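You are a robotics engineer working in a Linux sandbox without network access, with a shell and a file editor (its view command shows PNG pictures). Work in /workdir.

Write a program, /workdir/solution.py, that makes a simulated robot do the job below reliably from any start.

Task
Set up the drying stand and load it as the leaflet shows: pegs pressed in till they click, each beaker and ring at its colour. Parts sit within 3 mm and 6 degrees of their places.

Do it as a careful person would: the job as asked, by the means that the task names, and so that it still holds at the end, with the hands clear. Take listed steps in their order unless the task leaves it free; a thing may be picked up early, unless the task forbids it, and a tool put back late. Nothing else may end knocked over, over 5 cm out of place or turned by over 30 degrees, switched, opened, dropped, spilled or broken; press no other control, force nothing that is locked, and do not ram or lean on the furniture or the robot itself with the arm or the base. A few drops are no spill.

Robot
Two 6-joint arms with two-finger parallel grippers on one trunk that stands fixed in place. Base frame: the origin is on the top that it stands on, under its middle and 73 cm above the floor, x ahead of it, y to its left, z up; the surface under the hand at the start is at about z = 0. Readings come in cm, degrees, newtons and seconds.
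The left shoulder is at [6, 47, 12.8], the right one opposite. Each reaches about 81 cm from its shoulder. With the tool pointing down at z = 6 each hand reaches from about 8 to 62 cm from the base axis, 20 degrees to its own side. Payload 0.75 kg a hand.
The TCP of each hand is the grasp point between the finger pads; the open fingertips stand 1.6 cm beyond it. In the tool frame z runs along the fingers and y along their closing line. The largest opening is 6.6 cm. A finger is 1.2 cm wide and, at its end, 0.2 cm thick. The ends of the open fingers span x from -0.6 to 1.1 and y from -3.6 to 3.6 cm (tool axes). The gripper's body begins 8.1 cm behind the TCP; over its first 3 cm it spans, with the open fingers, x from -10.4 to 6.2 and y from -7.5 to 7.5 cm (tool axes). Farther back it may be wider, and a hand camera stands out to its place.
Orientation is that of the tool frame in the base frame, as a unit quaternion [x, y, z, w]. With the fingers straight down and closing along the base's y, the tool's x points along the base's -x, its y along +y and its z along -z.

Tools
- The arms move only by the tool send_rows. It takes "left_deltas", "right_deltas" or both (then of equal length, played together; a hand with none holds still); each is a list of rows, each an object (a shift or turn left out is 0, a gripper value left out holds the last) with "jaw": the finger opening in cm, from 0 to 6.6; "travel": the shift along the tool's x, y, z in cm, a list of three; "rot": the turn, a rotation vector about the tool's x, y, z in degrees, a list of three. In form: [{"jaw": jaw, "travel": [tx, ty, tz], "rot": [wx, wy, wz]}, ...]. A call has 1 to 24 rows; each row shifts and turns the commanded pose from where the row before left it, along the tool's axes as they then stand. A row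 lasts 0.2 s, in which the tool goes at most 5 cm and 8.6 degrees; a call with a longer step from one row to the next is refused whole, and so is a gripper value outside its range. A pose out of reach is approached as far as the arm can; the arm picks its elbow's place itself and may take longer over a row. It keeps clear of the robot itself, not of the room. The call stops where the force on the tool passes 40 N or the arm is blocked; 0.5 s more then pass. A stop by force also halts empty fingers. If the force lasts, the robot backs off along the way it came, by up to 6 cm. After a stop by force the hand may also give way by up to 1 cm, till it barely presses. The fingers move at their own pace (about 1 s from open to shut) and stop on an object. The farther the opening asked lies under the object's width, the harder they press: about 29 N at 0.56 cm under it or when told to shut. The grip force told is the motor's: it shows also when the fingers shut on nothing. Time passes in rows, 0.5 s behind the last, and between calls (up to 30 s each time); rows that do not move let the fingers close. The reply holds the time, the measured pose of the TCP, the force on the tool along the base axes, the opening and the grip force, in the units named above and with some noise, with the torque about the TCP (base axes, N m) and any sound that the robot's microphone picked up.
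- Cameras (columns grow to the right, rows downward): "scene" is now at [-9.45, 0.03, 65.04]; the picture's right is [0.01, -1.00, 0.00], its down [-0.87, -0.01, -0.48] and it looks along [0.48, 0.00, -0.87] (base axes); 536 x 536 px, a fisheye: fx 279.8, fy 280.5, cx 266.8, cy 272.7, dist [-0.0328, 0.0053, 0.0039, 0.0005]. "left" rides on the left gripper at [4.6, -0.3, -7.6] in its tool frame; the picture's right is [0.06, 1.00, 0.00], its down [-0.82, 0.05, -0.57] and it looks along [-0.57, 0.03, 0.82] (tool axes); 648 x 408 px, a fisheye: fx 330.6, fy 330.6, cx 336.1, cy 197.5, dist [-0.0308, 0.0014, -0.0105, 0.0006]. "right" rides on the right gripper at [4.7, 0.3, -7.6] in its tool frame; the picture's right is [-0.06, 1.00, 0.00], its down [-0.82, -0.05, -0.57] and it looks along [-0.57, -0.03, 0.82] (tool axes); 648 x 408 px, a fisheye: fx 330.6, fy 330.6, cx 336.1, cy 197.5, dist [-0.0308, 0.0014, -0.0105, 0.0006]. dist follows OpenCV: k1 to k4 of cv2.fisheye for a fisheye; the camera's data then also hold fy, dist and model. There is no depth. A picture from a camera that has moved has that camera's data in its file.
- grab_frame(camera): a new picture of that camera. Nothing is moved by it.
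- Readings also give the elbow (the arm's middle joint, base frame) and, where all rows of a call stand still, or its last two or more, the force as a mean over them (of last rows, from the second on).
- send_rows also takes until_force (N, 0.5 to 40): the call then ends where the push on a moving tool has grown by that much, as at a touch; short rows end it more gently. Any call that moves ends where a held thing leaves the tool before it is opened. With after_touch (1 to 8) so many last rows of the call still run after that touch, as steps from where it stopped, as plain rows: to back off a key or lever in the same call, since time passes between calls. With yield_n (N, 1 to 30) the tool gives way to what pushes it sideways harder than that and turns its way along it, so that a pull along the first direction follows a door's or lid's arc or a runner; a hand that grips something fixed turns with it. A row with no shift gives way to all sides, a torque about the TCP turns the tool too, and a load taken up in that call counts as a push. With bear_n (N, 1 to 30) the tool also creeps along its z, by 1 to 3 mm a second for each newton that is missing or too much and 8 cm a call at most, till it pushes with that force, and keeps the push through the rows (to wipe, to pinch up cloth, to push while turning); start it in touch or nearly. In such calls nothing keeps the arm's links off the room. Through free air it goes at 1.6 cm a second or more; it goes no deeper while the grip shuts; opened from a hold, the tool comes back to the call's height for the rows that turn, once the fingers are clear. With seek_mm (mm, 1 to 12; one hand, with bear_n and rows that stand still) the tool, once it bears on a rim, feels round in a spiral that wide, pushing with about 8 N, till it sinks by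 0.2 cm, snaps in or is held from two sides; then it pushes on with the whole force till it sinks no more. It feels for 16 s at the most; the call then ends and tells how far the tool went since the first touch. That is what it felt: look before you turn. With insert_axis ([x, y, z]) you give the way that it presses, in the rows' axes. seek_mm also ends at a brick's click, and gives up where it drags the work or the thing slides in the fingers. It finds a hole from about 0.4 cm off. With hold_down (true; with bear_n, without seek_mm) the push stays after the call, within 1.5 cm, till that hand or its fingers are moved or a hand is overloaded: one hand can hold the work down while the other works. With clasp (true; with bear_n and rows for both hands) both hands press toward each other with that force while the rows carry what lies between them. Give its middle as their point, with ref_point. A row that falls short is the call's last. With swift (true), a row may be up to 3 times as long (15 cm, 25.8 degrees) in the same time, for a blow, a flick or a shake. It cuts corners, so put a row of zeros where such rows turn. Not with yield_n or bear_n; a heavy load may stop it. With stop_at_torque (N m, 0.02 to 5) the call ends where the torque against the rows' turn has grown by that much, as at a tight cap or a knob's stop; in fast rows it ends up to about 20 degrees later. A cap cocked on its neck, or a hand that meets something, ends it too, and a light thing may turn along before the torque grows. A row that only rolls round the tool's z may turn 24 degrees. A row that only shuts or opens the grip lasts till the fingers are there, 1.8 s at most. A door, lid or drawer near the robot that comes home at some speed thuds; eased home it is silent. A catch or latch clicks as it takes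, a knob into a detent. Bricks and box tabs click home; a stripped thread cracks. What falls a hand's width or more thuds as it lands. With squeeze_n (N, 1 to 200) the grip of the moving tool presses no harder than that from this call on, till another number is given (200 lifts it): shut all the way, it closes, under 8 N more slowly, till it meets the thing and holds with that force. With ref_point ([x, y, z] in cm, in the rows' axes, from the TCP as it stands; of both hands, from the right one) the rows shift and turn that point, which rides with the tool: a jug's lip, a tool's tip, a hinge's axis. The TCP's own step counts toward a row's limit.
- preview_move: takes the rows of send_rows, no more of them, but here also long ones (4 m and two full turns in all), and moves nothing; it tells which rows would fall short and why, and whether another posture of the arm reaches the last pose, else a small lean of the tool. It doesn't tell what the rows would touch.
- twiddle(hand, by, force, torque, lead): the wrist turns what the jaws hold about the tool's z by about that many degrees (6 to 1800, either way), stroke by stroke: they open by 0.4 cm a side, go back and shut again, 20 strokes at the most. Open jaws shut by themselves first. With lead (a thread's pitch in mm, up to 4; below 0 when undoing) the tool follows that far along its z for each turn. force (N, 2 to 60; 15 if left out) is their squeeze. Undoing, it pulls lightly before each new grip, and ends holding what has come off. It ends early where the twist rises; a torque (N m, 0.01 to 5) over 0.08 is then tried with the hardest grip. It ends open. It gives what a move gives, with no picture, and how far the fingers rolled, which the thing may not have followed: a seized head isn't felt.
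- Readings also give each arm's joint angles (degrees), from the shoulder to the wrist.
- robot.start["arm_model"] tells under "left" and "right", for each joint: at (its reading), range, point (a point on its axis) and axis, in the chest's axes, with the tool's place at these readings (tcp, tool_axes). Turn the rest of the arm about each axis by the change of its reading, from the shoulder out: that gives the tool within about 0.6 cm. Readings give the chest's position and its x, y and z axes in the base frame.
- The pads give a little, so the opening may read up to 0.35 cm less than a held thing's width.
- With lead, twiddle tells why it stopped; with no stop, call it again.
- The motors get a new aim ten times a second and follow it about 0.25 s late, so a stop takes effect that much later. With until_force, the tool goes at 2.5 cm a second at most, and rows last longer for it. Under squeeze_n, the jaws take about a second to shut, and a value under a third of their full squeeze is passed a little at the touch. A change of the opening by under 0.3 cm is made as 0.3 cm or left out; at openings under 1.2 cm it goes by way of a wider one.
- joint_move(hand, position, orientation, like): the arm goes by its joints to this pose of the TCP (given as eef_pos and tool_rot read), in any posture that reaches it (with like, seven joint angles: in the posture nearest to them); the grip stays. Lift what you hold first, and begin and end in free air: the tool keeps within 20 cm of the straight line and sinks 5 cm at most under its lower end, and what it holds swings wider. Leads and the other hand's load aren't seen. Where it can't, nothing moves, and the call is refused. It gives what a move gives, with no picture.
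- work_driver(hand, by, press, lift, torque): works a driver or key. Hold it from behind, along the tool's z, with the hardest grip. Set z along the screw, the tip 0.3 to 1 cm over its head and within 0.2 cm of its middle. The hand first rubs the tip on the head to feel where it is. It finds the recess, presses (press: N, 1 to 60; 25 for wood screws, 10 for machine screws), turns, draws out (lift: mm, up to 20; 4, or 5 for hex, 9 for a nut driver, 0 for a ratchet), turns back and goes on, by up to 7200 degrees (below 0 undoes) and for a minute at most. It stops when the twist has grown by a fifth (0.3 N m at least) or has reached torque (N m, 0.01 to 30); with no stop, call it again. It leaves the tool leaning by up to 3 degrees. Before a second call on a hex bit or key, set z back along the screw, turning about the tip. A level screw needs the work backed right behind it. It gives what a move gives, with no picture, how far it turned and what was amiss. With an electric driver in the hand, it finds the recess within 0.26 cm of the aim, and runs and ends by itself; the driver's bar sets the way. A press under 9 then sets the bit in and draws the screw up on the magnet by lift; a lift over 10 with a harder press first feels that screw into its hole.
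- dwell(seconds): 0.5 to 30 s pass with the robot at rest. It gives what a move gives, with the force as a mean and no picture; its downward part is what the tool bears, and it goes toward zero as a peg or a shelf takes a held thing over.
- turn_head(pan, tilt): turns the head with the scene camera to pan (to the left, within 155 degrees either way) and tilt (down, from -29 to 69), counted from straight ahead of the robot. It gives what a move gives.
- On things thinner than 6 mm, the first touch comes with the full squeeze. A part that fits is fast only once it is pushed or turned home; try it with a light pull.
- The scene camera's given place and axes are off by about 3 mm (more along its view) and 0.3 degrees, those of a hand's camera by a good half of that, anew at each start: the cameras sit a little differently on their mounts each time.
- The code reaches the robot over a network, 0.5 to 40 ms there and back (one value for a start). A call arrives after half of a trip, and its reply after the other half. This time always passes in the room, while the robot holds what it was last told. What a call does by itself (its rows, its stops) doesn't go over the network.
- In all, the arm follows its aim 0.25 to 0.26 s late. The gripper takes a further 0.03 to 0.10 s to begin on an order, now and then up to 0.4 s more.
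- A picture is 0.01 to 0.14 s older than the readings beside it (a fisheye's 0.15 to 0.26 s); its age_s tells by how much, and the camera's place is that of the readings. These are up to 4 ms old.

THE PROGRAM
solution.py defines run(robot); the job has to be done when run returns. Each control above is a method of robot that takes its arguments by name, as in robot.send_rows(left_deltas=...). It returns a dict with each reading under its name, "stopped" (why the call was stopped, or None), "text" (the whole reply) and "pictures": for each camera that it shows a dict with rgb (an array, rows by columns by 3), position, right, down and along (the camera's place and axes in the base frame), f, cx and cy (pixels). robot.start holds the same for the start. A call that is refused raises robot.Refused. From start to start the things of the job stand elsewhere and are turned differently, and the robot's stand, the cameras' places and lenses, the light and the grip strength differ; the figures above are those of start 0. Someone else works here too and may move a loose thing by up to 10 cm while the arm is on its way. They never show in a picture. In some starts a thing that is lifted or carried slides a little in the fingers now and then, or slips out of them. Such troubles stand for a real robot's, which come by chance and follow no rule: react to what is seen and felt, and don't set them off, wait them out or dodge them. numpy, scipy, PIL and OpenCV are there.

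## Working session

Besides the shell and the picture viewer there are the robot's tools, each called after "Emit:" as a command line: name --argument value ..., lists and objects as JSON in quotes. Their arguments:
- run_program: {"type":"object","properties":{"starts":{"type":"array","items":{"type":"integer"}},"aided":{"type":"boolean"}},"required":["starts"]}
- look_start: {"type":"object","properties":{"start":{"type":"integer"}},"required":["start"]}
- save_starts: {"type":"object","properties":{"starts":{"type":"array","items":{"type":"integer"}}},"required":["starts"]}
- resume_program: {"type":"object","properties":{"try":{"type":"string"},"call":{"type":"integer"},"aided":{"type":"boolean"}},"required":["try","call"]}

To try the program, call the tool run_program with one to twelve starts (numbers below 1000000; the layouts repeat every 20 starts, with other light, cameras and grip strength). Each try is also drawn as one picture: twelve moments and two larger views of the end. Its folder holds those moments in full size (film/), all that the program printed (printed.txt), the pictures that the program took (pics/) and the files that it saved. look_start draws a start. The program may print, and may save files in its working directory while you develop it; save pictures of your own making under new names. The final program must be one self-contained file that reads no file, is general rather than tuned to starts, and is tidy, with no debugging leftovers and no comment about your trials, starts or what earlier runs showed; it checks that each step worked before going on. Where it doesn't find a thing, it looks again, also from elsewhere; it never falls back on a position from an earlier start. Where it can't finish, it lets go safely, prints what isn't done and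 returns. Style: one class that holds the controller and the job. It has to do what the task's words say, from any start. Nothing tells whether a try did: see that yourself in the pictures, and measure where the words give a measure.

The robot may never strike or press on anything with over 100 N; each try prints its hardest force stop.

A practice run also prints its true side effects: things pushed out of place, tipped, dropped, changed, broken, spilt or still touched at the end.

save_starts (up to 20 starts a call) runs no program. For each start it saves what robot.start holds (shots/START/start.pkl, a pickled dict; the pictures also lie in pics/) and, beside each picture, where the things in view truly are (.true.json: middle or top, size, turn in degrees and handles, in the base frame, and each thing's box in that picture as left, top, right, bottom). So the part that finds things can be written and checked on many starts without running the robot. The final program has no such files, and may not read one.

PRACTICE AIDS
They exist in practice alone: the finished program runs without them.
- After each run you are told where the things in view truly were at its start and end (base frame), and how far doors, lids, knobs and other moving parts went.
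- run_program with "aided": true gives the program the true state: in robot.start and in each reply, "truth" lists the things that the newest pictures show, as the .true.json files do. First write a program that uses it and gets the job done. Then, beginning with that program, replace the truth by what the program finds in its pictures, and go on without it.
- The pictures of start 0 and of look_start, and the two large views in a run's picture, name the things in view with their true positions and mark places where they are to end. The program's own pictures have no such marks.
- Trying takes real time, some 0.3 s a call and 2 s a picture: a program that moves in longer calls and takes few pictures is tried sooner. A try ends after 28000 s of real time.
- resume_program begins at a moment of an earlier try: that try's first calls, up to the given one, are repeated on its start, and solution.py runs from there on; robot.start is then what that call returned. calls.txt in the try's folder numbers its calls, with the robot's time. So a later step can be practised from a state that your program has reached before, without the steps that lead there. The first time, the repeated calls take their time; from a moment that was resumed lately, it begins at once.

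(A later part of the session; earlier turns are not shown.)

Emit:
run_program --starts '[60,61,62,63,64,65,66,67]' --aided true

```text
start 60: the program ran to its end; ended at 1083 s after 861 calls; force stops 1, the hardest at 40 N; side effects: none; picture: runs/020_start60/film.png
truly, at the start (base frame, cm): stone drying stand base middle [26.1, -1.3, 2.7], turned 148.0 degrees; pink beaker middle [37.1, 19.0, 4.6], turned -90.0 degrees; pink beaker ring middle [28.8, 26.7, 1.5], turned -90.0 degrees; yellow beaker middle [37.2, 34.2, 4.6], turned -90.0 degrees; yellow beaker ring middle [28.7, 19.5, 1.5], turned -90.0 degrees; blue beaker middle [37.2, 26.6, 4.6], turned -90.0 degrees; blue beaker ring middle [28.8, 33.9, 1.5], turned -90.0 degrees; small green brush middle [25.6, -28.2, 6.8], turned -90.0 degrees; long drying peg middle [38.6, -21.6, 4.8], turned -90.0 degrees; short drying peg middle [32.6, -21.7, 3.6], turned -90.0 degrees; long drying peg middle [38.6, -28.1, 4.8], turned -90.0 degrees; short drying peg middle [32.6, -28.2, 3.6], turned -90.0 degrees; long drying peg middle [38.6, -34.6, 4.8], turned -90.0 degrees; short drying peg middle [32.6, -34.7, 3.6], turned -90.0 degrees; white beaker tray middle [33.0, 26.6, 0.7], turned -90.0 degrees; teal peg tray middle [32.6, -28.2, 1.7], turned -90.0 degrees
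truly, at the end (base frame, cm): stone drying stand base middle [26.1, -1.3, 2.7], turned 148.0 degrees; pink beaker middle [33.0, -9.7, 5.9], turned -74.0 degrees; pink beaker ring middle [36.8, -3.6, 2.8], turned -114.0 degrees; yellow beaker middle [26.7, -5.4, 5.9], turned -121.0 degrees; yellow beaker ring middle [30.4, 0.3, 2.8], turned -113.0 degrees; blue beaker middle [20.2, -1.3, 5.9], turned -121.0 degrees; blue beaker ring middle [24.3, 4.5, 2.8], turned -132.0 degrees; small green brush middle [11.2, 4.1, 2.4], turned 29.0 degrees; short drying peg middle [24.0, 4.5, 3.7], turned 162.0 degrees; short drying peg middle [36.8, -3.6, 3.7], turned -75.0 degrees; short drying peg middle [30.4, 0.5, 3.7], turned -36.0 degrees; teal peg tray middle [32.1, -28.5, 1.7], turned -90.0 degrees; white beaker tray middle [33.0, 26.6, 0.7], turned -90.0 degrees; yellow t-shirt middle [38.3, 53.5, 1.1], its own corners (two of the hem, then the upper outer ends) [[49.3, 56.3, 1.3], [49.2, 48.7, 0.8], [41.3, 46.9, 0.9], [41.3, 59.8, 1.1]], the middle of its top edge [49.5, 54.0, 0.9], 28% lying open
The drops {'short peg': [0, 0.0], 'brush': [0, 0.0]}
Setback: DROPPED short peg at [ 33.72 -21.21  11.43]
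Setback: the blue beaker has shifted
Setback: DROPPED brush at [ 26.4  -27.32  12.07]
Setback: no hand can take the brush as it lies
Setback: no hand can take the brush as it lies
Setback: no hand can take the brush as it lies
Setback: no hand can take the brush as it lies
Setback: no hand can take the brush as it lies
Setback: no hand can take the brush as it lies
Setback: the brush lay badly in the fingers
Setback: the brush has shifted
Setback: stopped in row 1 (left hand): the force on the tool passed its limit at 40 N (the readings are from after the stop); the commanded pose is now the measured one
Setback: the brush did not go into its place
Giving up: the brush could not be brought to its place
Not in its place: pink beaker, brush
The try took 1627 s, cpu 229 s

start 61: the program ran to its end; ended at 393 s after 170 calls; force stops 0; side effects: none; picture: runs/020_start61/film.png
truly, at the start (base frame, cm): stone drying stand base middle [30.5, 1.2, 2.7], turned -25.0 degrees; pink beaker middle [37.4, 20.2, 4.6], turned -90.0 degrees; pink beaker ring middle [28.9, 27.7, 1.5], turned -90.0 degrees; yellow beaker middle [37.3, 35.4, 4.6], turned -90.0 degrees; yellow beaker ring middle [28.9, 20.5, 1.5], turned -90.0 degrees; blue beaker middle [37.3, 27.8, 4.6], turned -90.0 degrees; blue beaker ring middle [28.9, 34.9, 1.5], turned -90.0 degrees; small green brush middle [25.5, -28.5, 6.8], turned -86.0 degrees; long drying peg middle [38.1, -21.1, 4.8], turned -86.0 degrees; short drying peg middle [32.1, -21.6, 3.6], turned -86.0 degrees; long drying peg middle [38.5, -27.6, 4.8], turned -86.0 degrees; short drying peg middle [32.5, -28.0, 3.6], turned -86.0 degrees; long drying peg middle [39.0, -34.1, 4.8], turned -86.0 degrees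; short drying peg middle [33.0, -34.5, 3.6], turned -86.0 degrees; teal peg tray middle [32.5, -28.0, 1.7], turned -86.0 degrees; white beaker tray middle [33.1, 27.7, 0.7], turned -90.0 degrees
truly, at the end (base frame, cm): stone drying stand base middle [30.5, 1.2, 2.7], turned -25.0 degrees; pink beaker middle [37.4, 20.2, 4.6], turned -90.0 degrees; pink beaker ring middle [28.9, 27.7, 1.5], turned -90.0 degrees; yellow beaker middle [37.3, 35.4, 4.6], turned -90.0 degrees; yellow beaker ring middle [28.9, 20.5, 1.5], turned -90.0 degrees; blue beaker middle [37.3, 27.8, 4.6], turned -90.0 degrees; blue beaker ring middle [28.9, 34.9, 1.5], turned -90.0 degrees; small green brush middle [25.3, -28.5, 6.8], turned -86.0 degrees; long drying peg middle [33.1, -23.4, 3.3], turned -55.0 degrees; short drying peg middle [31.9, -21.6, 3.6], turned -86.0 degrees; long drying peg middle [29.5, 5.2, 4.9], turned -56.0 degrees; short drying peg middle [32.3, -28.1, 3.6], turned -86.0 degrees; long drying peg middle [22.6, 8.4, 4.9], turned -32.0 degrees; short drying peg middle [32.8, -34.5, 3.6], turned -86.0 degrees; teal peg tray middle [32.3, -28.1, 1.7], turned -86.0 degrees; white beaker tray middle [33.1, 27.7, 0.7], turned -90.0 degrees
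The drops {'long peg': [2, 0.0], 'brush': [0, 0.8148524262518406]}
Setback: DROPPED long peg at [ 38.39 -21.27   8.52]
Setback: no hand can take the long peg as it lies
Setback: no hand can take the long peg as it lies
Setback: no hand can take the long peg as it lies
Setback: no hand can take the long peg as it lies
Setback: no hand can take the long peg as it lies
Setback: no hand can take the long peg as it lies
Setback: no hand can take the long peg as it lies
Setback: no hand can take the long peg as it lies
Setback: no hand can take the long peg as it lies
Setback: no hand can take the long peg as it lies
Setback: no hand can take the long peg as it lies
Setback: no hand can take the long peg as it lies
Setback: no hand can take the long peg as it lies
Giving up: the long peg could not be brought to its place
Not in its place: long peg, short peg, short peg, short peg, pink beaker, yellow beaker, blue beaker, pink ring, yellow ring, blue ring, brush
The try took 638 s, cpu 211 s

start 62: the program ran to its end; ended at 622 s after 415 calls; force stops 0; side effects: none; picture: runs/020_start62/film.png
truly, at the start (base frame, cm): stone drying stand base middle [35.6, 0.2, 2.7], turned 85.0 degrees; pink beaker middle [37.2, 21.9, 4.6], turned -90.0 degrees; pink beaker ring middle [28.8, 29.5, 1.5], turned -90.0 degrees; yellow beaker middle [37.2, 37.1, 4.6], turned -90.0 degrees; yellow beaker ring middle [28.8, 22.3, 1.5], turned -90.0 degrees; blue beaker middle [37.2, 29.5, 4.6], turned -90.0 degrees; blue beaker ring middle [28.8, 36.7, 1.5], turned -90.0 degrees; small green brush middle [24.6, -27.2, 6.8], turned -92.0 degrees; long drying peg middle [37.8, -21.2, 4.8], turned -92.0 degrees; short drying peg middle [31.8, -21.0, 3.6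], turned -92.0 degrees; long drying peg middle [37.6, -27.7, 4.8], turned -92.0 degrees; short drying peg middle [31.6, -27.5, 3.6], turned -92.0 degrees; long drying peg middle [37.3, -34.2, 4.8], turned -92.0 degrees; short drying peg middle [31.3, -34.0, 3.6], turned -92.0 degrees; teal peg tray middle [31.6, -27.5, 1.7], turned -92.0 degrees; white beaker tray middle [33.0, 29.5, 0.7], turned -90.0 degrees
truly, at the end (base frame, cm): stone drying stand base middle [35.6, 0.2, 2.7], turned 85.0 degrees; pink beaker middle [45.8, 2.8, 3.4], turned -76.0 degrees; pink beaker ring middle [28.8, 29.5, 1.5], turned -90.0 degrees; yellow beaker middle [37.2, 37.1, 4.6], turned -90.0 degrees; yellow beaker ring middle [28.8, 22.3, 1.5], turned -90.0 degrees; blue beaker middle [37.2, 29.5, 4.6], turned -90.0 degrees; blue beaker ring middle [28.8, 36.7, 1.5], turned -90.0 degrees; small green brush middle [23.8, -27.8, 6.8], turned -92.0 degrees; long drying peg middle [32.2, -2.1, 4.9], turned -49.0 degrees; short drying peg middle [39.2, -2.7, 3.7], turned -83.0 degrees; long drying peg middle [31.6, -9.7, 4.9], turned -75.0 degrees; short drying peg middle [38.5, -10.3, 3.7], turned -77.0 degrees; long drying peg middle [32.8, 5.4, 4.9], turned -42.0 degrees; short drying peg middle [39.8, 4.8, 3.7], turned -72.0 degrees; white beaker tray middle [33.0, 29.5, 0.7], turned -90.0 degrees; teal peg tray middle [30.8, -28.1, 1.7], turned -92.0 degrees
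The drops {'long peg': [1, 0.0], 'beaker': [0, 0.6660264051882617]}
Setback: DROPPED long peg at [ 38.07 -21.04   5.43]
Setback: DROPPED pink beaker at [37.17  1.21 11.01]
Setback: no hand can take the pink beaker as it lies
Setback: no hand can take the pink beaker as it lies
Setback: no hand can take the pink beaker as it lies
Setback: no hand can take the pink beaker as it lies
Setback: no hand can take the pink beaker as it lies
Setback: no hand can take the pink beaker as it lies
Setback: no hand can take the pink beaker as it lies
Setback: no hand can take the pink beaker as it lies
Setback: no hand can take the pink beaker as it lies
Setback: no hand can take the pink beaker as it lies
Setback: no hand can take the pink beaker as it lies
Setback: no hand can take the pink beaker as it lies
Setback: no hand can take the pink beaker as it lies
Giving up: the pink beaker could not be brought to its place
Not in its place: pink beaker, yellow beaker, blue beaker, pink ring, yellow ring, blue ring, brush
The try took 921 s, cpu 176 s

start 63: the program ran to its end; ended at 552 s after 384 calls; force stops 1, the hardest at 40 N; side effects: none; picture: runs/020_start63/film.png
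truly, at the start (base frame, cm): stone drying stand base middle [28.9, 2.8, 2.7], turned 164.0 degrees; pink beaker middle [37.2, 22.5, 4.6], turned -94.0 degrees; pink beaker ring middle [29.3, 30.6, 1.5], turned -94.0 degrees; yellow beaker middle [38.1, 37.7, 4.6], turned -94.0 degrees; yellow beaker ring middle [28.8, 23.5, 1.5], turned -94.0 degrees; blue beaker middle [37.7, 30.1, 4.6], turned -94.0 degrees; blue beaker ring middle [29.7, 37.8, 1.5], turned -94.0 degrees; small green brush middle [26.4, -28.3, 6.8], turned -81.0 degrees; long drying peg middle [38.3, -19.9, 4.8], turned -81.0 degrees; short drying peg middle [32.3, -20.8, 3.6], turned -81.0 degrees; long drying peg middle [39.2, -26.4, 4.8], turned -81.0 degrees; short drying peg middle [33.3, -27.3, 3.6], turned -81.0 degrees; long drying peg middle [40.2, -32.8, 4.8], turned -81.0 degrees; short drying peg middle [34.3, -33.7, 3.6], turned -81.0 degrees; teal peg tray middle [33.3, -27.3, 1.7], turned -81.0 degrees; white beaker tray middle [33.5, 30.4, 0.7], turned -94.0 degrees
truly, at the end (base frame, cm): stone drying stand base middle [28.9, 2.9, 2.7], turned 164.0 degrees; pink beaker middle [49.3, 11.0, 2.4], turned -8.0 degrees; pink beaker ring middle [29.3, 30.6, 1.5], turned -94.0 degrees; yellow beaker middle [38.1, 37.7, 4.6], turned -94.0 degrees; yellow beaker ring middle [28.8, 23.5, 1.5], turned -94.0 degrees; blue beaker middle [37.7, 30.1, 4.6], turned -94.0 degrees; blue beaker ring middle [29.7, 37.8, 1.5], turned -94.0 degrees; small green brush middle [25.9, -28.5, 6.8], turned -81.0 degrees; long drying peg middle [23.3, 1.1, 4.9], turned -45.0 degrees; short drying peg middle [25.2, 7.9, 3.7], turned -90.0 degrees; long drying peg middle [37.9, -3.0, 4.9], turned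 -53.0 degrees; short drying peg middle [39.8, 3.7, 3.7], turned 156.0 degrees; long drying peg middle [30.6, -0.9, 4.9], turned -50.0 degrees; short drying peg middle [32.5, 5.8, 3.7], turned -39.0 degrees; white beaker tray middle [33.5, 30.4, 0.7], turned -94.0 degrees; teal peg tray middle [32.9, -27.4, 1.7], turned -81.0 degrees
The drops {'short peg': [1, 0.5759947339441676], 'beaker': [0, 0.24108672801779008]}
Setback: the long peg did not go into its place
Setback: stopped in row 3 (right hand): the force on the tool passed its limit at 40 N (the readings are from after the stop); the commanded pose is now the measured one
Setback: DROPPED short peg at [40.49 -9.67 13.29]
Setback: the short peg has shifted
Setback: DROPPED pink beaker at [39.91 16.37 10.44]
Setback: no hand can take the pink beaker as it lies
Setback: no hand can take the pink beaker as it lies
Setback: no hand can take the pink beaker as it lies
Setback: no hand can take the pink beaker as it lies
Setback: no hand can take the pink beaker as it lies
Setback: no hand can take the pink beaker as it lies
Setback: no hand can take the pink beaker as it lies
Setback: no hand can take the pink beaker as it lies
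Setback: no hand can take the pink beaker as it lies
Setback: no hand can take the pink beaker as it lies
Setback: no hand can take the pink beaker as it lies
Setback: no hand can take the pink beaker as it lies
Setback: no hand can take the pink beaker as it lies
Giving up: the pink beaker could not be brought to its place
Not in its place: pink beaker, yellow beaker, blue beaker, pink ring, yellow ring, blue ring, brush
The try took 858 s, cpu 149 s

start 64: the program ran to its end; ended at 718 s after 626 calls; force stops 0; side effects: none; picture: runs/020_start64/film.png
truly, at the start (base frame, cm): stone drying stand base middle [31.3, -0.7, 2.7], turned -149.0 degrees; pink beaker middle [37.9, 19.7, 4.6], turned -88.0 degrees; pink beaker ring middle [29.2, 27.1, 1.5], turned -88.0 degrees; yellow beaker middle [37.4, 34.9, 4.6], turned -88.0 degrees; yellow beaker ring middle [29.5, 19.9, 1.5], turned -88.0 degrees; blue beaker middle [37.6, 27.3, 4.6], turned -88.0 degrees; blue beaker ring middle [29.0, 34.3, 1.5], turned -88.0 degrees; small green brush middle [25.5, -27.7, 6.8], turned -94.0 degrees; long drying peg middle [38.9, -22.1, 4.8], turned -94.0 degrees; short drying peg middle [32.9, -21.7, 3.6], turned -94.0 degrees; long drying peg middle [38.5, -28.6, 4.8], turned -94.0 degrees; short drying peg middle [32.5, -28.2, 3.6], turned -94.0 degrees; long drying peg middle [38.1, -35.0, 4.8], turned -94.0 degrees; short drying peg middle [32.1, -34.7, 3.6], turned -94.0 degrees; white beaker tray middle [33.4, 27.2, 0.7], turned -88.0 degrees; teal peg tray middle [32.5, -28.2, 1.7], turned -94.0 degrees
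truly, at the end (base frame, cm): stone drying stand base middle [31.3, -0.7, 2.7], turned -149.0 degrees; pink beaker middle [41.7, 1.9, 5.9], turned -137.0 degrees; pink beaker ring middle [38.1, 7.8, 2.8], turned -73.0 degrees; yellow beaker middle [35.0, -2.0, 5.9], turned -160.0 degrees; yellow beaker ring middle [31.5, 3.9, 2.8], turned -55.0 degrees; blue beaker middle [28.6, -5.9, 5.9], turned -98.0 degrees; blue beaker ring middle [25.0, 0.1, 2.8], turned -98.0 degrees; small green brush middle [21.6, -6.5, 8.1], turned -40.0 degrees; short drying peg middle [31.5, 3.9, 3.7], turned -123.0 degrees; short drying peg middle [25.0, 0.0, 3.7], turned -70.0 degrees; short drying peg middle [38.1, 7.8, 3.7], turned -86.0 degrees; teal peg tray middle [31.9, -28.6, 1.7], turned -93.0 degrees; white beaker tray middle [33.4, 27.2, 0.7], turned -88.0 degrees; yellow t-shirt middle [38.3, 53.5, 1.1], its own corners (two of the hem, then the upper outer ends) [[49.3, 56.3, 1.3], [49.2, 48.7, 0.8], [41.3, 46.9, 0.9], [41.3, 59.8, 1.1]], the middle of its top edge [49.5, 54.0, 0.9], 28% lying open
The drops {'short peg': [2, 0.4099026039521937], 'ring': [1, 0.0]}
Setback: the short peg did not go into its place
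Setback: DROPPED short peg at [ 35.71 -10.27  12.83]
Setback: DROPPED yellow ring at [29.97 20.46  6.87]
The drying stand is set up and loaded.
The try took 1038 s, cpu 51 s

start 65: the program ran to its end; ended at 385 s after 155 calls; force stops 0; side effects: none; picture: runs/020_start65/film.png
truly, at the start (base frame, cm): stone drying stand base middle [34.8, -4.5, 2.7], turned -174.0 degrees; pink beaker middle [37.7, 21.2, 4.6], turned -88.0 degrees; pink beaker ring middle [29.0, 28.4, 1.5], turned -88.0 degrees; yellow beaker middle [37.1, 36.3, 4.6], turned -88.0 degrees; yellow beaker ring middle [29.3, 21.2, 1.5], turned -88.0 degrees; blue beaker middle [37.4, 28.7, 4.6], turned -88.0 degrees; blue beaker ring middle [28.8, 35.6, 1.5], turned -88.0 degrees; small green brush middle [25.8, -27.5, 6.8], turned -97.0 degrees; long drying peg middle [39.4, -22.5, 4.8], turned -97.0 degrees; short drying peg middle [33.5, -21.8, 3.6], turned -97.0 degrees; long drying peg middle [38.7, -29.0, 4.8], turned -97.0 degrees; short drying peg middle [32.7, -28.3, 3.6], turned -97.0 degrees; long drying peg middle [37.9, -35.4, 4.8], turned -97.0 degrees; short drying peg middle [32.0, -34.7, 3.6], turned -97.0 degrees; teal peg tray middle [32.7, -28.3, 1.7], turned -97.0 degrees; white beaker tray middle [33.2, 28.6, 0.7], turned -88.0 degrees
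truly, at the end (base frame, cm): stone drying stand base middle [34.8, -4.5, 2.7], turned -174.0 degrees; pink beaker middle [37.7, 21.2, 4.6], turned -88.0 degrees; pink beaker ring middle [29.0, 28.4, 1.5], turned -88.0 degrees; yellow beaker middle [37.1, 36.3, 4.6], turned -88.0 degrees; yellow beaker ring middle [29.3, 21.2, 1.5], turned -88.0 degrees; blue beaker middle [37.4, 28.7, 4.6], turned -88.0 degrees; blue beaker ring middle [28.8, 35.6, 1.5], turned -88.0 degrees; small green brush middle [25.5, -27.6, 6.8], turned -97.0 degrees; long drying peg middle [31.1, -17.4, 2.0], turned 160.0 degrees; short drying peg middle [33.3, -22.0, 3.6], turned -97.0 degrees; long drying peg middle [38.4, -29.2, 4.8], turned -97.0 degrees; short drying peg middle [32.5, -28.4, 3.6], turned -97.0 degrees; long drying peg middle [45.3, -6.5, 4.9], turned -73.0 degrees; short drying peg middle [31.7, -34.9, 3.6], turned -97.0 degrees; white beaker tray middle [33.2, 28.6, 0.7], turned -88.0 degrees; teal peg tray middle [32.5, -28.4, 1.7], turned -97.0 degrees
The drops {'long peg': [1, 0.8328756064174527], 'beaker': [0, 0.19869511063305434]}
Setback: DROPPED long peg at [ 32.27 -10.53   5.33]
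Setback: no hand can take the long peg as it lies
Setback: the long peg was not where it had been
Setback: the long peg was not where it had been
Setback: the long peg was not where it had been
Setback: the long peg was not where it had been
Setback: no hand can take the long peg as it lies
Setback: no hand can take the long peg as it lies
Setback: no hand can take the long peg as it lies
Setback: no hand can take the long peg as it lies
Setback: no hand can take the long peg as it lies
Setback: no hand can take the long peg as it lies
Setback: no hand can take the long peg as it lies
Setback: no hand can take the long peg as it lies
Giving up: the long peg could not be brought to its place
Not in its place: long peg, long peg, short peg, short peg, short peg, pink beaker, yellow beaker, blue beaker, pink ring, yellow ring, blue ring, brush
The try took 573 s, cpu 174 s

start 66: the program ran to its end; ended at 774 s after 596 calls; force stops 6, the hardest at 40 N; side effects: none; picture: runs/020_start66/film.png
truly, at the start (base frame, cm): stone drying stand base middle [29.8, -1.0, 2.7], turned 35.0 degrees; pink beaker middle [38.6, 20.4, 4.6], turned -89.0 degrees; pink beaker ring middle [30.1, 27.8, 1.5], turned -89.0 degrees; yellow beaker middle [38.4, 35.6, 4.6], turned -89.0 degrees; yellow beaker ring middle [30.2, 20.6, 1.5], turned -89.0 degrees; blue beaker middle [38.5, 28.0, 4.6], turned -89.0 degrees; blue beaker ring middle [30.0, 35.0, 1.5], turned -89.0 degrees; small green brush middle [27.0, -28.5, 6.8], turned -90.0 degrees; long drying peg middle [40.0, -22.0, 4.8], turned -90.0 degrees; short drying peg middle [34.0, -22.0, 3.6], turned -90.0 degrees; long drying peg middle [40.0, -28.5, 4.8], turned -90.0 degrees; short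 drying peg middle [34.0, -28.5, 3.6], turned -90.0 degrees; long drying peg middle [40.0, -35.0, 4.8], turned -90.0 degrees; short drying peg middle [34.0, -35.0, 3.6], turned -90.0 degrees; white beaker tray middle [34.3, 27.9, 0.7], turned -89.0 degrees; teal peg tray middle [34.0, -28.5, 1.7], turned -90.0 degrees
truly, at the end (base frame, cm): stone drying stand base middle [28.8, 0.4, 2.7], turned 39.0 degrees; pink beaker middle [19.0, -3.6, 5.9], turned -126.0 degrees; pink beaker ring middle [23.3, -9.1, 2.8], turned -119.0 degrees; yellow beaker middle [24.7, 1.3, 5.9], turned -150.0 degrees; yellow beaker ring middle [31.2, 12.9, 2.0], turned 161.0 degrees; blue beaker middle [30.6, 6.1, 5.9], turned -150.0 degrees; blue beaker ring middle [30.0, 35.0, 1.5], turned -89.0 degrees; small green brush middle [26.5, -28.8, 6.8], turned -90.0 degrees; short drying peg middle [35.1, 0.6, 3.7], turned -78.0 degrees; long drying peg middle [22.9, -36.0, 2.0], turned -35.0 degrees; short drying peg middle [29.2, -4.2, 3.7], turned -63.0 degrees; short drying peg middle [23.3, -9.0, 3.7], turned -33.0 degrees; white beaker tray middle [34.3, 27.9, 0.7], turned -89.0 degrees; teal peg tray middle [33.5, -28.8, 1.7], turned -89.0 degrees; yellow t-shirt middle [38.3, 53.5, 1.1], its own corners (two of the hem, then the upper outer ends) [[49.3, 56.3, 1.3], [49.2, 48.7, 0.8], [41.3, 46.9, 0.9], [41.3, 59.8, 1.1]], the middle of its top edge [49.5, 54.0, 0.9], 28% lying open
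The drops {'long peg': [2, 0.19130095213258982], 'ring': [1, 0.18424132331739443]}
Setback: DROPPED long peg at [ 39.36 -21.84   5.54]
Setback: stopped in row 3 (right hand): the force on the tool passed its limit at 40 N (the readings are from after the stop); the commanded pose is now the measured one
Setback: no hand can take the long peg as it lies
Setback: no hand can take the long peg as it lies
Setback: no hand can take the long peg as it lies
Setback: something is in the way of the left hand
Setback: stopped in row 2 (left hand): the force on the tool passed its limit at 40 N (the readings are from after the stop); the commanded pose is now the measured one
Setback: stopped in row 3 (left hand): the force on the tool passed its limit at 40 N (the readings are from after the stop); the commanded pose is now the measured one
Setback: stopped in row 3 (left hand): the force on the tool passed its limit at 40 N (the readings are from after the stop); the commanded pose is now the measured one
Setback: stopped in row 4 (left hand): the force on the tool passed its limit at 40 N (the readings are from after the stop); the commanded pose is now the measured one
Setback: stopped in row 3 (left hand): the force on the tool passed its limit at 40 N (the readings are from after the stop); the commanded pose is now the measured one
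Setback: the stand could not be made out
Setback: DROPPED yellow ring at [31.84 16.62 11.76]
Setback: no hand can take the yellow ring as it lies
Setback: no hand can take the yellow ring as it lies
Setback: no hand can take the yellow ring as it lies
Setback: no hand can take the yellow ring as it lies
Setback: no hand can take the yellow ring as it lies
Setback: no hand can take the yellow ring as it lies
Setback: no hand can take the yellow ring as it lies
Setback: no hand can take the yellow ring as it lies
Setback: no hand can take the yellow ring as it lies
Setback: no hand can take the yellow ring as it lies
Setback: no hand can take the yellow ring as it lies
Setback: no hand can take the yellow ring as it lies
Setback: no hand can take the yellow ring as it lies
Giving up: the yellow ring could not be brought to its place
Not in its place: yellow ring, blue ring, brush
The try took 1170 s, cpu 119 s

start 67: the program ran to its end; ended at 624 s after 553 calls; force stops 0; side effects: none; picture: runs/020_start67/film.png
truly, at the start (base frame, cm): stone drying stand base middle [30.1, -1.4, 2.7], turned 143.0 degrees; pink beaker middle [39.1, 20.4, 4.6], turned -90.0 degrees; pink beaker ring middle [30.7, 28.0, 1.5], turned -90.0 degrees; yellow beaker middle [39.1, 35.6, 4.6], turned -90.0 degrees; yellow beaker ring middle [30.7, 20.8, 1.5], turned -90.0 degrees; blue beaker middle [39.1, 28.0, 4.6], turned -90.0 degrees; blue beaker ring middle [30.7, 35.2, 1.5], turned -90.0 degrees; small green brush middle [27.0, -28.5, 6.8], turned -90.0 degrees; long drying peg middle [40.0, -22.0, 4.8], turned -90.0 degrees; short drying peg middle [34.0, -22.0, 3.6], turned -90.0 degrees; long drying peg middle [40.0, -28.5, 4.8], turned -90.0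 degrees; short drying peg middle [34.0, -28.5, 3.6], turned -90.0 degrees; long drying peg middle [40.0, -35.0, 4.8], turned -90.0 degrees; short drying peg middle [34.0, -35.0, 3.6], turned -90.0 degrees; white beaker tray middle [34.9, 28.0, 0.7], turned -90.0 degrees; teal peg tray middle [34.0, -28.5, 1.7], turned -90.0 degrees
truly, at the end (base frame, cm): stone drying stand base middle [30.1, -1.4, 2.7], turned 143.0 degrees; pink beaker middle [36.3, -10.1, 5.9], turned 120.0 degrees; pink beaker ring middle [40.5, -4.6, 2.8], turned -128.0 degrees; yellow beaker middle [30.3, -5.6, 5.9], turned -119.0 degrees; yellow beaker ring middle [34.5, 0.1, 2.8], turned -107.0 degrees; blue beaker middle [24.1, -0.9, 5.9], turned -127.0 degrees; blue beaker ring middle [28.3, 4.7, 2.8], turned -129.0 degrees; small green brush middle [21.0, 5.4, 8.1], turned 33.0 degrees; short drying peg middle [28.3, 4.6, 3.7], turned -42.0 degrees; short drying peg middle [40.5, -4.4, 3.7], turned -66.0 degrees; short drying peg middle [34.4, 0.1, 3.7], turned -41.0 degrees; teal peg tray middle [33.3, -28.8, 1.7], turned -90.0 degrees; white beaker tray middle [34.9, 28.0, 0.7], turned -90.0 degrees; yellow t-shirt middle [38.3, 53.5, 1.1], its own corners (two of the hem, then the upper outer ends) [[49.3, 56.3, 1.3], [49.2, 48.7, 0.8], [41.3, 46.9, 0.9], [41.3, 59.8, 1.1]], the middle of its top edge [49.5, 54.0, 0.9], 28% lying open
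The drops {'long peg': [0, 0.0], 'ring': [0, 0.43436561350830205]}
Setback: DROPPED long peg at [ 39.92 -27.83  11.54]
Setback: the short peg did not go into its place
Setback: the blue beaker was not where it had been
Setback: DROPPED pink ring at [38.57 13.38 10.89]
The drying stand is set up and loaded.
The try took 918 s, cpu 32 s
```

```bash
cd /workdir; python3 score.py 020; for s in 63 64 67; do echo == $s; grep -B32 -A14 -m1 "did not go into" runs/020_start$s/dbg.txt | cut -c1-150; done
```

```text
020_start60 13 beakers [2.  0.9 0.6] rings [0.2 1.8 0.7] [('small green brush', '1.1 5.6', [6.1, 18.5], 164)]
020_start61 9 beakers [189.2 312.  258.3] rings [272.6 217.8 395.2] [('pink beaker', '84.4 169.4', [0.7, 8.5], 0), ('pink beaker ring', '-24.3 271.5', [0.7, 2.3], 0), ('yellow beaker', '-56.7 306.8', [0.7, 8.5], 0), ('yellow beaker ring', '-70.0 206.2', [0.7, 2.3], 0), ('blue beaker', '-100.6 237.9', [0.7, 8.5], 0), ('blue beaker ring', '-206.7 336.8', [0.7, 2.3], 0), ('small green brush', '-34.9 -291.2', [0.7, 12.9], 0)]
020_start62 13 beakers [189.6 395.6 244.6] rings [409.7 270.9 337. ] [('pink beaker', '136.6 -131.4', [-0.9, 7.7], 112), ('pink beaker ring', '388.4 130.3', [0.7, 2.3], 0), ('yellow beaker', '395.2 -17.0', [0.7, 8.5], 0), ('yellow beaker ring', '240.7 124.3', [0.7, 2.3], 0), ('blue beaker', '243.5 -23.4', [0.7, 8.5], 0), ('blue beaker ring', '308.2 136.4', [0.7, 2.3], 0), ('small green brush', '-401.8 94.2', [0.7, 12.9], 0)]
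020_start63 13 beakers [180.6 393.5 323.4] rings [288.5 180.8 302.5] [('pink beaker', '-71.4 -165.9', [-1.4, 6.1], 93), ('pink beaker ring', '174.6 -229.7', [0.7, 2.3], 0), ('yellow beaker', '33.3 -392.1', [0.7, 8.5], 0), ('yellow beaker ring', '84.0 -160.1', [0.7, 2.3], 0), ('blue beaker', '-59.6 -317.9', [0.7, 8.5], 0), ('blue beaker ring', '38.4 -300.1', [0.7, 2.3], 0), ('small green brush', '-169.4 310.0', [0.7, 12.9], 0)]
020_start64 13 beakers [1.2 1.7 1. ] rings [0.3 0.5 1. ] []
020_start65 8 beakers [287.5 436.7 376.1] rings [319.8 229.3 368.6] [('pink beaker', '44.7 -284.0', [0.7, 8.5], 0), ('pink beaker ring', '123.2 -295.2', [0.7, 2.3], 0), ('yellow beaker', '-42.1 -434.7', [0.7, 8.5], 0), ('yellow beaker ring', '52.2 -223.3', [0.7, 2.3], 0), ('blue beaker', '-112.6 -358.8', [0.7, 8.5], 0), ('blue beaker ring', '-34.8 -366.9', [0.7, 2.3], 0), ('small green brush', '5.1 219.5', [0.7, 12.9], 0)]
020_start66 13 beakers [1.4 0.9 0.8] rings [  0.9 172.2 347.7] [('yellow beaker ring', '123.9 119.7', [-0.5, 4.5], 141), ('blue beaker ring', '178.4 298.4', [0.7, 2.3], 0), ('small green brush', '-315.3 -211.6', [0.7, 12.9], 0), ('blue long drying peg', '-1.7 -7.9', [3.5, 12.0], 8)]
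020_start67 13 beakers [0.4 1.1 0.9] rings [1.5 1.  0.7] []
== 63
   creep 0.1 [ 0.25 -0.13 -0.  ] [0.9, 1.4, 4.4] 3.5
   gripped 1.05 28.4
   (state 49 )
   glide [1.7  1.04 4.88] [1.6, 1.0, -6.8]
[51 right]
   hold long peg 0.98 79 [-0.39  0.26 -0.81  0.63  0.45  0.  ] 1.05
[53 right]
   hold long peg 0.99 79 [-0.3   0.44 -0.65 -0.18 -0.22  0.  ] 1.05
   sight stand 0.90 159 [-0.14  0.   -0.08 -0.05 -0.13  0.04]
   glide [-1.02 -0.1   5.31] [4.5, 16.2, -0.2]
   creep 1.2 [-1.34  0.5   0.  ] [4.5, 16.2, -0.2] 0.0
   creep 1.2 [-1.44  0.49  0.  ] [4.7, 12.1, -1.3] 0.0
   creep 0.4 [-0.35 -1.02  0.  ] [5.2, 16.2, -0.3] 0.0
[57 right]
   hold long peg 1.00 79 [ 0.17 -0.24 -0.36 -0.16  0.08  0.  ] 1.05
   sight stand 0.88 150 [ 1.05 -0.92 -1.15 -0.2  -0.08  0.22]
   creep 11.7 [-0.91  0.19  0.  ] [5.2, 16.2, -0.3] 0.0
   creep 11.1 [-0.81 -0.51  0.  ] [4.9, 13.8, -0.2] 0.0
   creep 7.8 [-0.69  0.75  0.  ] [5.1, 17.1, -0.2] 0.0
   creep 4.8 [0.49 1.95 0.  ] [6.6, 16.7, -0.8] 0.0
   creep 4.8 [0.56 1.58 0.  ] [0.9, 0.2, -4.3] 0.0
   creep 6.9 [0.31 0.47 0.  ] [-0.8, -7.5, -3.6] 0.0
   creep 7.1 [ 0.03 -0.18  0.  ] [0.6, 0.9, 0.3] 0.0
   creep 5.4 [-0.44 -1.4   0.  ] [3.7, 9.6, 3.6] 0.0
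   creep 5.4 [-0.56 -1.52  0.  ] [3.0, 10.1, 7.9] 0.7
   creep 5.4 [-0.55 -1.63  0.  ] [4.2, 12.0, 7.3] 1.5
   creep 5.4 [-0.5  -1.67  0.  ] [4.9, 14.1, 6.6] 2.2
   creep 5.4 [-0.55 -1.56  0.  ] [4.6, 13.9, 8.1] 2.9
   creep 5.5 [-0.64 -1.56  0.  ] [4.9, 13.6, 8.4] 3.6
   creep 5.5 [-0.59 -1.56  0.  ] [4.8, 12.9, 8.4] 4.3
   creep 5.5 [-0.12 -0.67  0.  ] [4.2, 11.7, 10.4] 5.1
   creep 5.4 [-0.24 -0.6   0.  ] [3.4, 11.2, 12.4] 7.2
Setback: the long peg did not go into its place
   (state 74 )
   (state 74 )
   glide [-0.43  2.18  1.05] [-0.1, 1.1, -6.4]
[76 right]
   hold long peg 1.00 78 [-0.77  0.55  0.2   0.52  0.49 -0.  ] 1.05
[78 right]
   hold long peg 1.00 80 [ 0.43  0.29  0.12  0.16  0.07 -0.  ] 1.05
   sight stand 0.93 161 [-1.09  1.08  1.35  0.05  0.07 -0.2 ]
   glide [-1.19 -2.35 -2.97] [0.3, 1.1, 4.2]
   creep 9.5 [-1.24 -2.61  0.  ] [0.3, 1.1, 4.2] 0.0
   creep 5.1 [-0.41 -0.56  0.  ] [2.0, 5.5, 3.3] 0.0
   creep 3.0 [-0.43 -0.2   0.  ] [2.5, 4.3, 3.6] 0.0
   creep -1.1 [0.1  0.88 0.  ] [1.8, 5.1, 2.4] 0.0
[83 right]
== 64
   creep 1.0 [-3.59 -0.9  -1.14] [2.2, 0.4, 3.9] 0.0
   creep -0.7 [-1.19 -0.07 -0.32] [3.7, 0.6, 4.3] 2.7
   gripped 1.04 32.8
   (state 167 )
   glide [-0.01  0.28 -3.25] [0.2, 0.3, -8.7]
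[169 right]
   hold short peg 0.91 62 [ 0.48 -0.51 -0.32  0.38  0.54  0.  ] 1.04
[171 right]
   hold short peg 0.84 56 [ 0.26  0.19 -0.14  0.16 -0.17  0.  ] 1.04
   sight stand 0.92 216 [-0.89 -0.78 -0.69 -0.12  0.22 -0.32]
   glide [ 0.27  0.91 12.7 ] [13.6, 26.0, 1.9]
   glide [-0.48  0.85  1.55] [10.4, 18.4, -1.5]
   creep 4.9 [-0.48  0.83  0.  ] [10.4, 18.4, -1.5] 0.0
   creep 4.9 [-0.48  0.83  0.  ] [6.3, 11.7, -0.7] 0.0
   creep 5.1 [-0.86 -0.01  0.  ] [11.1, 20.3, 0.8] 0.0
   creep 4.1 [-0.91 -0.49  0.  ] [10.5, 19.7, 0.7] 0.0
   creep -1.4 [-0.52  0.75  0.  ] [13.9, 23.3, 1.1] 0.0
[178 right]
   hold short peg 0.97 67 [-0.13 -0.1   0.13 -0.08  0.17  0.  ] 1.04
   sight stand 0.92 226 [ 0.23  0.35 -0.22 -0.09 -0.11  0.03]
   creep 9.6 [-0.44  0.2   0.  ] [13.9, 23.3, 1.1] 0.0
   creep 7.1 [-0.55  0.28  0.  ] [13.0, 23.8, 1.1] 0.0
   creep 7.2 [-1.15 -0.96  0.  ] [10.7, 19.3, 1.9] 0.0
   creep 6.2 [-0.89 -0.61  0.  ] [13.6, 23.9, 2.9] 0.0
   creep 6.2 [-0.87 -0.65  0.  ] [14.0, 22.6, 3.2] 0.0
   creep 6.2 [-0.78 -0.27  0.  ] [12.4, 22.1, 3.8] 0.0
   creep 6.2 [-0.74 -0.34  0.  ] [12.8, 22.6, 4.6] 1.1
   creep 6.2 [-0.69 -0.31  0.  ] [10.9, 20.1, 5.3] 2.3
   creep 6.2 [-0.74 -0.28  0.  ] [10.3, 19.3, 6.9] 3.5
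   creep 6.2 [-0.68 -0.32  0.  ] [9.2, 16.8, 8.5] 4.6
   creep 6.3 [-0.81 -0.18  0.  ] [7.7, 14.5, 11.3] 5.9
   creep 6.3 [-0.89 -0.24  0.  ] [7.4, 13.6, 11.3] 7.0
Setback: the short peg did not go into its place
   (state 191 )
   (state 191 )
   glide [0.82 1.95 7.25] [-3.0, -4.6, -5.9]
   glide [-0.82 -1.58 -4.03] [10.6, 20.5, -0.6]
[194 right]
   hold short peg 0.87 55 [-0.02 -0.21 -0.17 -0.12 -0.15 -0.  ] 1.04
[196 right]
   hold short peg 0.88 56 [-0.06  0.32  0.13  0.04 -0.02  0.  ] 1.04
   sight stand 0.93 208 [ 0.25 -0.42  0.72 -0.01 -0.   -0.03]
   glide [-0.54 -1.09 -1.86] [3.6, 5.0, 4.6]
   creep 8.4 [-0.59 -1.15  0.  ] [3.6, 5.0, 4.6] 0.0
   creep 6.6 [-0.69 -1.04  0.  ] [3.7, 6.2, 5.3] 0.5
   creep 1.5 [0.21 0.29 0.  ] [6.4, 9.7, 3.9] 0.0
[200 right]
== 67
   sight short peg 1.00 75 [ 0.88 -0.46  1.4  -0.35 -0.37 -0.  ]
   glide [2.48 0.07 2.05] [1.8, 1.3, 5.1]
   creep 8.0 [2.52 0.03 0.  ] [1.8, 1.3, 5.1] 0.0
   creep 5.4 [2.48 1.55 0.  ] [-3.4, -1.1, 1.2] 0.0
   creep 2.1 [ 2.74  2.31 -0.  ] [-6.7, -3.8, 1.2] 0.0
   creep 1.7 [ 1.05  1.29 -0.  ] [-7.5, -3.6, -0.4] 0.0
   creep 0.8 [ 0.65  1.08 -0.  ] [-6.6, -3.1, 0.7] 0.0
   creep -0.2 [-0.06  0.05 -0.  ] [-6.3, -4.2, 0.1] 0.0
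   gripped 1.06 26.5
   (state 217 )
   glide [3.55 1.01 0.49] [-0.4, 0.1, -6.6]
[219 right]
   hold short peg 0.90 53 [-0.44  0.63 -0.22 -0.57  0.47  0.  ] 1.04
[221 right]
   hold short peg 0.98 59 [ 0.11 -0.18 -0.62  0.29 -0.44  0.  ] 1.04
   sight stand 0.89 274 [-0.19  0.34  0.14  0.07 -0.    0.08]
   glide [-2.4   1.13  3.85] [8.4, 14.2, 1.3]
   creep 2.7 [-2.23  1.38  0.  ] [8.4, 14.2, 1.3] 0.0
   creep 2.2 [-1.83  1.18  0.  ] [7.0, 12.0, 1.5] 0.0
   creep 1.6 [-0.84  0.67  0.  ] [8.6, 13.7, 1.7] 0.0
   creep -0.0 [-0.25  0.36  0.  ] [6.1, 9.6, 2.3] 0.0
[226 right]
   hold short peg 0.98 55 [-0.14  0.13 -0.25 -0.01 -0.1  -0.  ] 1.04
   sight stand 0.91 276 [ 0.66  0.21  0.    0.01 -0.    0.06]
   creep 10.2 [-0.9   0.46  0.  ] [6.1, 9.6, 2.3] 0.0
   creep 9.5 [-1.37 -0.36  0.  ] [7.6, 12.0, 2.7] 0.0
   creep 5.6 [-0.1   0.71  0.  ] [9.8, 14.7, 1.9] 0.0
   creep 3.6 [0.57 0.07 0.  ] [5.7, 10.4, 0.4] 0.0
   creep 3.0 [ 0.21 -0.34  0.  ] [9.1, 12.9, 4.3] 2.2
   creep 2.9 [ 0.21 -0.35  0.  ] [8.6, 13.4, 7.7] 4.2
   creep 2.9 [ 0.05 -0.66  0.  ] [7.3, 11.6, 9.4] 6.1
   creep 2.8 [-0.16 -1.06  0.  ] [7.5, 11.1, 11.1] 8.0
Setback: the short peg did not go into its place
   (state 235 )
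   (state 235 )
   glide [1.11 1.91 8.24] [-3.3, -5.0, -4.6]
   glide [-0.55 -0.22  1.93] [9.5, 14.9, -0.7]
[238 right]
   hold short peg 0.90 53 [ 0.37 -0.56  0.11 -1.25 -0.3   0.  ] 1.04
[240 right]
   hold short peg 0.86 51 [-0.23 -0.16 -0.12 -0.13 -0.03  0.  ] 1.04
   sight stand 0.90 285 [-0.43 -0.06 -0.19  0.02  0.01 -0.06]
   glide [-0.56  1.14 -0.32] [9.2, 16.0, 0.0]
   creep 6.8 [-0.57  1.09  0.  ] [9.2, 16.0, 0.0] 0.0
   creep 6.8 [-0.57  1.09  0.  ] [6.8, 9.6, -1.8] 0.0
   creep 6.8 [-0.7   0.84  0.  ] [4.0, 4.5, -2.0] 0.0
   creep 6.8 [-0.94  0.47  0.  ] [3.0, 4.7, -0.4] 0.0
```

```bash
cd /workdir && grep -A50 "^\[83 right" runs/020_start63/dbg.txt | cut -c1-170; echo; for r in runs/01[5-8]_start* runs/020_start*; do echo -n "$(basename $r):$(grep -c 'did not go into' $r/dbg.txt) "; done
```

```text
[83 right]
   hold long peg 1.00 78 [ 0.17 -0.12 -0.    0.   -0.07 -0.  ] 1.05
   sight stand 0.88 148 [-0.04  0.74 -1.32  0.01  0.03 -0.  ]
   creep 10.8 [-0.08  0.39  0.  ] [1.8, 5.1, 2.4] 0.0
   creep 8.5 [-0.14  0.37  0.  ] [2.6, 5.7, 2.9] 0.0
   creep 7.8 [-0.36 -0.56  0.  ] [2.0, 2.3, 4.3] 2.6
   creep 5.8 [-0.42 -0.55  0.  ] [1.1, 2.2, 4.5] 4.8
   creep 4.0 [-0.35  0.21  0.  ] [-0.7, -2.2, 4.2] 2.1
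   creep 3.2 [-0.96 -0.96  0.  ] [-0.6, -0.3, 8.3] 2.6
   creep 0.7 [-0.11 -0.97  0.  ] [2.3, 6.6, 10.0] 3.3
   creep 0.3 [-0.24 -1.12  0.  ] [2.3, 6.6, 11.2] 0.9
   before read [ 0.06 -1.06  6.29] lean [-0.07  0.45] e [ 0.32  0.45  1.12 -0.27 -0.89  0.43] [2.3, 6.6, 11.2]
   press [-0.2  -0.72  0.   -0.45  0.05  0.  ] z 6.3 [2.3, 6.6, 11.2]
   press [-0.16 -0.64  0.   -0.95  0.23  0.2 ] z 5.7 [3.9, 10.8, 13.8]
   press [ 0.12  0.27  0.   -0.41  0.04  0.2 ] z 5.1 [-2.5, -8.0, 12.5]
   press [ 0.58  0.87  0.    0.08 -0.14  0.18] z 4.6 [0.0, -3.7, 15.4]
   press [ 0.78  0.99  0.    0.17 -0.06 -0.  ] z 4.2 [-0.2, -2.6, 17.1]
[95] None ['heard: snap']
   press [ 0.45  0.68  0.    0.26 -0.08  0.01] z 0.7 [3.0, 8.4, 20.3]
   press [ 0.43  0.51  0.    0.27  0.1  -0.1 ] z -0.3 [1.1, 2.3, 21.0]
   glide [-0.75  3.04  5.03] [1.7, 4.1, -5.5]
[100 right]
   sight stand 0.99 96 [ 0.07 -0.84  0.91  0.01 -0.    0.01]
   sight long peg 1.00 101 [ 0.18  0.29  0.75 -1.57  0.47  0.  ]
   PLACED long peg True True [0.18 0.29 0.75] lean 1.8
   (state 100 )
PICK long peg right 0 0.2
[102 right]
   sight long peg 0.96 95 [ 0.79 -1.62  1.05  0.07 -0.14  0.  ]
   glide [-0.8  -0.81  2.97] [1.6, -0.4, 5.4]
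   creep 7.0 [-0.75 -0.78 -0.  ] [1.6, -0.4, 5.4] 0.0
   creep 5.5 [-0.9  -0.74 -0.  ] [0.1, 1.1, 4.4] 2.2
   creep 4.0 [-0.41 -0.52 -0.  ] [0.1, 1.6, 4.1] 1.9
   creep -0.2 [-0.23 -0.35 -0.  ] [-0.2, -0.5, 3.2] 0.0
   gripped 1.05 28.2
   (state 107 )
   glide [1.3  0.65 5.23] [1.4, 0.2, -6.3]
[109 right]
   hold long peg 0.99 81 [-0.67  0.91 -0.79  0.55  0.17  0.  ] 1.05
[111 right]
   hold long peg 1.00 83 [-0.1  -0.   -0.31 -0.32 -0.06  0.  ] 1.05
   sight stand 0.85 227 [ 0.28  0.31  0.19 -0.2   0.16  0.07]
   glide [-1.79  0.02  4.44] [9.7, 18.7, -0.6]
   creep 2.1 [-1.79  0.55  0.  ] [9.7, 18.7, -0.6] 0.0
   creep 1.9 [-2.04  0.18  0.  ] [8.9, 16.2, 0.0] 0.0
   creep -0.1 [-0.05  0.47  0.  ] [9.2, 17.8, -1.2] 0.0
[115 right]
   hold long peg 1.00 81 [-0.04  0.41 -0.25  0.02  0.02  0.  ] 1.05
   sight stand 0.85 217 [ 1.03 -0.04 -1.08 -0.48  0.25  0.05]
   creep 11.4 [-1.32  0.43  0.  ] [9.2, 17.8, -1.2] 0.0
   creep 11.1 [-0.65 -0.1   0.  ] [6.6, 12.6, -1.0] 0.0

015_start53:0 016_start41:0 017_start49:0 018_start32:2 018_start34:1 018_start35:8 018_start37:0 018_start38:0 018_start39:0 018_start40:0 018_start50:1 020_start60:1 020_start61:0 020_start62:0 020_start63:1 020_start64:1 020_start65:0 020_start66:0 020_start67:1 
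```

```bash
cd /workdir && grep -B22 -A14 -m1 "Setback: stopped" runs/020_start63/dbg.txt | cut -c1-170; echo; grep -B16 -A10 -m1 "Setback: stopped" runs/020_start66/dbg.txt | cut -c1-170
```

```text
   creep 4.3 [0.24 0.04 0.  ] [3.3, 7.7, 3.6] 2.0
   creep 3.9 [-0.22 -0.77  0.  ] [4.5, 11.1, 9.2] 2.0
   creep 3.7 [-0.59 -1.42  0.  ] [4.4, 11.0, 9.7] 3.4
   creep -0.3 [-1.3  -0.32  0.  ] [1.8, 3.6, 3.8] 3.4
   before read [-1.18 -0.74  5.66] lean [-0.03 -0.36] e [ 0.3  -0.36  0.86  0.3  -0.33 -0.26] [1.8, 3.6, 3.8]
   press [-1.39 -0.56  0.    0.34 -0.13  0.  ] z 5.7 [1.8, 3.6, 3.8]
   press [-1.33 -0.36  0.    0.13 -0.04 -0.09] z 5.5 [5.8, 16.7, 9.4]
   press [-1.36 -0.47  0.    0.01 -0.06 -0.25] z 5.1 [6.2, 15.8, 11.3]
   press [-0.86  0.13  0.    0.   -0.11  0.03] z 4.5 [5.9, 14.7, 13.4]
   press [-0.09  3.83  0.    0.55 -0.15  0.47] z 1.5 [5.2, 10.3, 13.8]
   press [ 0.01  3.83  0.    0.69 -0.15  0.16] z 0.5 [-1.7, -9.0, 15.1]
   press [ 0.    3.72  0.    0.66 -0.13  0.06] z 0.3 [2.1, 4.7, 19.9]
[210] None ['heard: snap']
   press [-0.33  3.02  0.    0.63 -0.11  0.07] z -1.8 [-1.1, -8.1, 20.0]
   press [-0.41  2.4   0.    0.8  -0.22  0.35] z -2.9 [-2.7, -13.9, 21.8]
   press [-0.42  2.21  0.    0.73 -0.18  0.25] z -3.1 [-0.6, -4.5, 24.3]
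   press [-0.58  1.91  0.    0.47 -0.08  0.16] z -3.4 [3.2, 4.5, 29.8]
   press [-0.58  1.91  0.    0.47 -0.06  0.07] z -3.4 [-1.9, -12.1, 26.5]
   press [-0.52  1.91  0.    0.3  -0.01  0.06] z -3.4 [1.0, 0.8, 32.0]
   press [-0.62  1.71  0.    0.25  0.02  0.07] z -3.2 [-1.0, -9.3, 29.4]
   press [-0.62  1.71  0.    0.25  0.02  0.07] z -3.2 [-6.7, -23.9, 24.6]
[218] stopped in row 3 (right hand): the force on the tool passed its limit at 40 N (the readings are from after the stop); the commanded pose is now the measured one ['s
Setback: stopped in row 3 (right hand): the force on the tool passed its limit at 40 N (the readings are from after the stop); the commanded pose is now the measured one
   (state 219 )
   (state 219 )
   before read [-0.94  1.5  -3.29] lean [ 0.1  -0.37] e [0. 0. 0. 0. 0. 0.] [-0.1, 0.4, 3.4]
   press [-0.51  1.52  0.    0.38 -0.    0.  ] z -3.3 [-0.1, 0.4, 3.4]
   press [-0.51  1.61  0.    0.4   0.01 -0.1 ] z -3.3 [0.2, 0.9, 4.0]
   press [-0.51  1.61  0.    0.4   0.01 -0.1 ] z -3.3 [-2.2, -8.6, 3.5]
   press [-0.53  1.71  0.    0.28  0.04  0.01] z -3.3 [3.8, 9.5, 10.2]
   press [-0.53  1.6   0.    0.22 -0.05 -0.03] z -3.3 [-6.5, -20.4, 3.8]
   press [-0.53  1.6   0.    0.22 -0.05 -0.03] z -3.3 [-4.5, -16.5, 4.1]
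   press [-0.54  1.6   0.    0.16 -0.05  0.07] z -3.3 [1.2, 4.0, 12.5]
   press [-0.64  1.6   0.    0.17 -0.05  0.07] z -3.3 [-2.6, -10.0, 10.7]
   press [-0.64  1.49  0.    0.17 -0.05  0.07] z -3.3 [-6.6, -23.8, 5.0]
   glide [1.9  0.1  5.04] [6.0, 18.8, -1.5]
[231 right]

   creep 5.1 [-8.38 12.5   0.  ] [8.7, -17.8, 25.5] 0.8
   creep -11.1 [29.86 -5.51  0.  ] [6.9, 2.2, 19.6] 1.5
   before read [-21.77  22.78  -5.04] lean [-1.67  5.21] e [ 0.88  0.35  0.07 -0.14 -0.1   0.7 ] [6.9, 2.2, 19.6]
   press [33.67 -8.43  0.    3.34  4.35 -0.06] z -5.2 [6.9, 2.2, 19.6]
   press [ 35.95 -10.98   0.     1.06   1.16  -1.21] z -7.5 [6.1, 12.8, 19.0]
   press [26.78 -3.97  0.    1.29 -0.65 -0.7 ] z -15.5 [1.3, 6.8, 15.5]
   press [26.58 -4.    0.    1.09 -0.86 -0.88] z -15.6 [-3.2, 6.3, 19.7]
   press [24.7  -5.92  0.    0.37 -0.98 -0.94] z -16.5 [-7.1, 7.0, 22.2]
   press [19.99 -6.52  0.   -0.19 -0.83 -0.53] z -18.5 [-7.4, 12.0, 23.6]
   press [-11.23   6.61   0.     0.42  -0.05   1.3 ] z -25.0 [-1.6, 12.0, 21.7]
   press [-11.6    5.79   0.     0.27   0.24   1.19] z -25.6 [-5.5, 2.1, 20.4]
   press [-10.35   4.37   0.     0.09   0.43   0.65] z -25.6 [0.8, 12.0, 26.0]
   press [-8.88  3.78  0.    0.12  0.55  0.19] z -25.4 [-0.9, 4.0, 27.0]
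   press [-5.18  1.89  0.    0.07  0.55 -0.26] z -25.5 [0.3, 5.5, 30.2]
   press [-5.32  3.46  0.    0.56  0.23 -0.22] z -29.4 [1.6, 8.6, 29.3]
[183] stopped in row 3 (right hand): the force on the tool passed its limit at 40 N (the readings are from after the stop); the commanded pose is now the measured one ['s
Setback: stopped in row 3 (right hand): the force on the tool passed its limit at 40 N (the readings are from after the stop); the commanded pose is now the measured one
[187 left]
   sight stand 0.91 268 [ 1.27  1.01  1.06  0.32 -0.05  0.26]
   sight long peg 0.10 6 [-7.32  0.69 -0.17 -0.05 -0.11  0.  ]
   search long peg 0.54 19 (array([31.41,  5.62,  3.75]), np.float64(98.45949534757978))
[189 left]
   sight stand 0.94 256 [ 0.06 -0.58 -0.31  0.02 -0.05  0.14]
   sight long peg 0.14 9 [-10.29   4.5   -1.38  -0.44  -0.33   0.  ]
   search long peg 0.54 30 (array([30.74,  6.53,  3.58]), np.float64(83.9681433857589))
[191 left]
   sight stand 0.90 272 [ 0.53  0.19 -0.21  0.33 -0.19  0.06]
```

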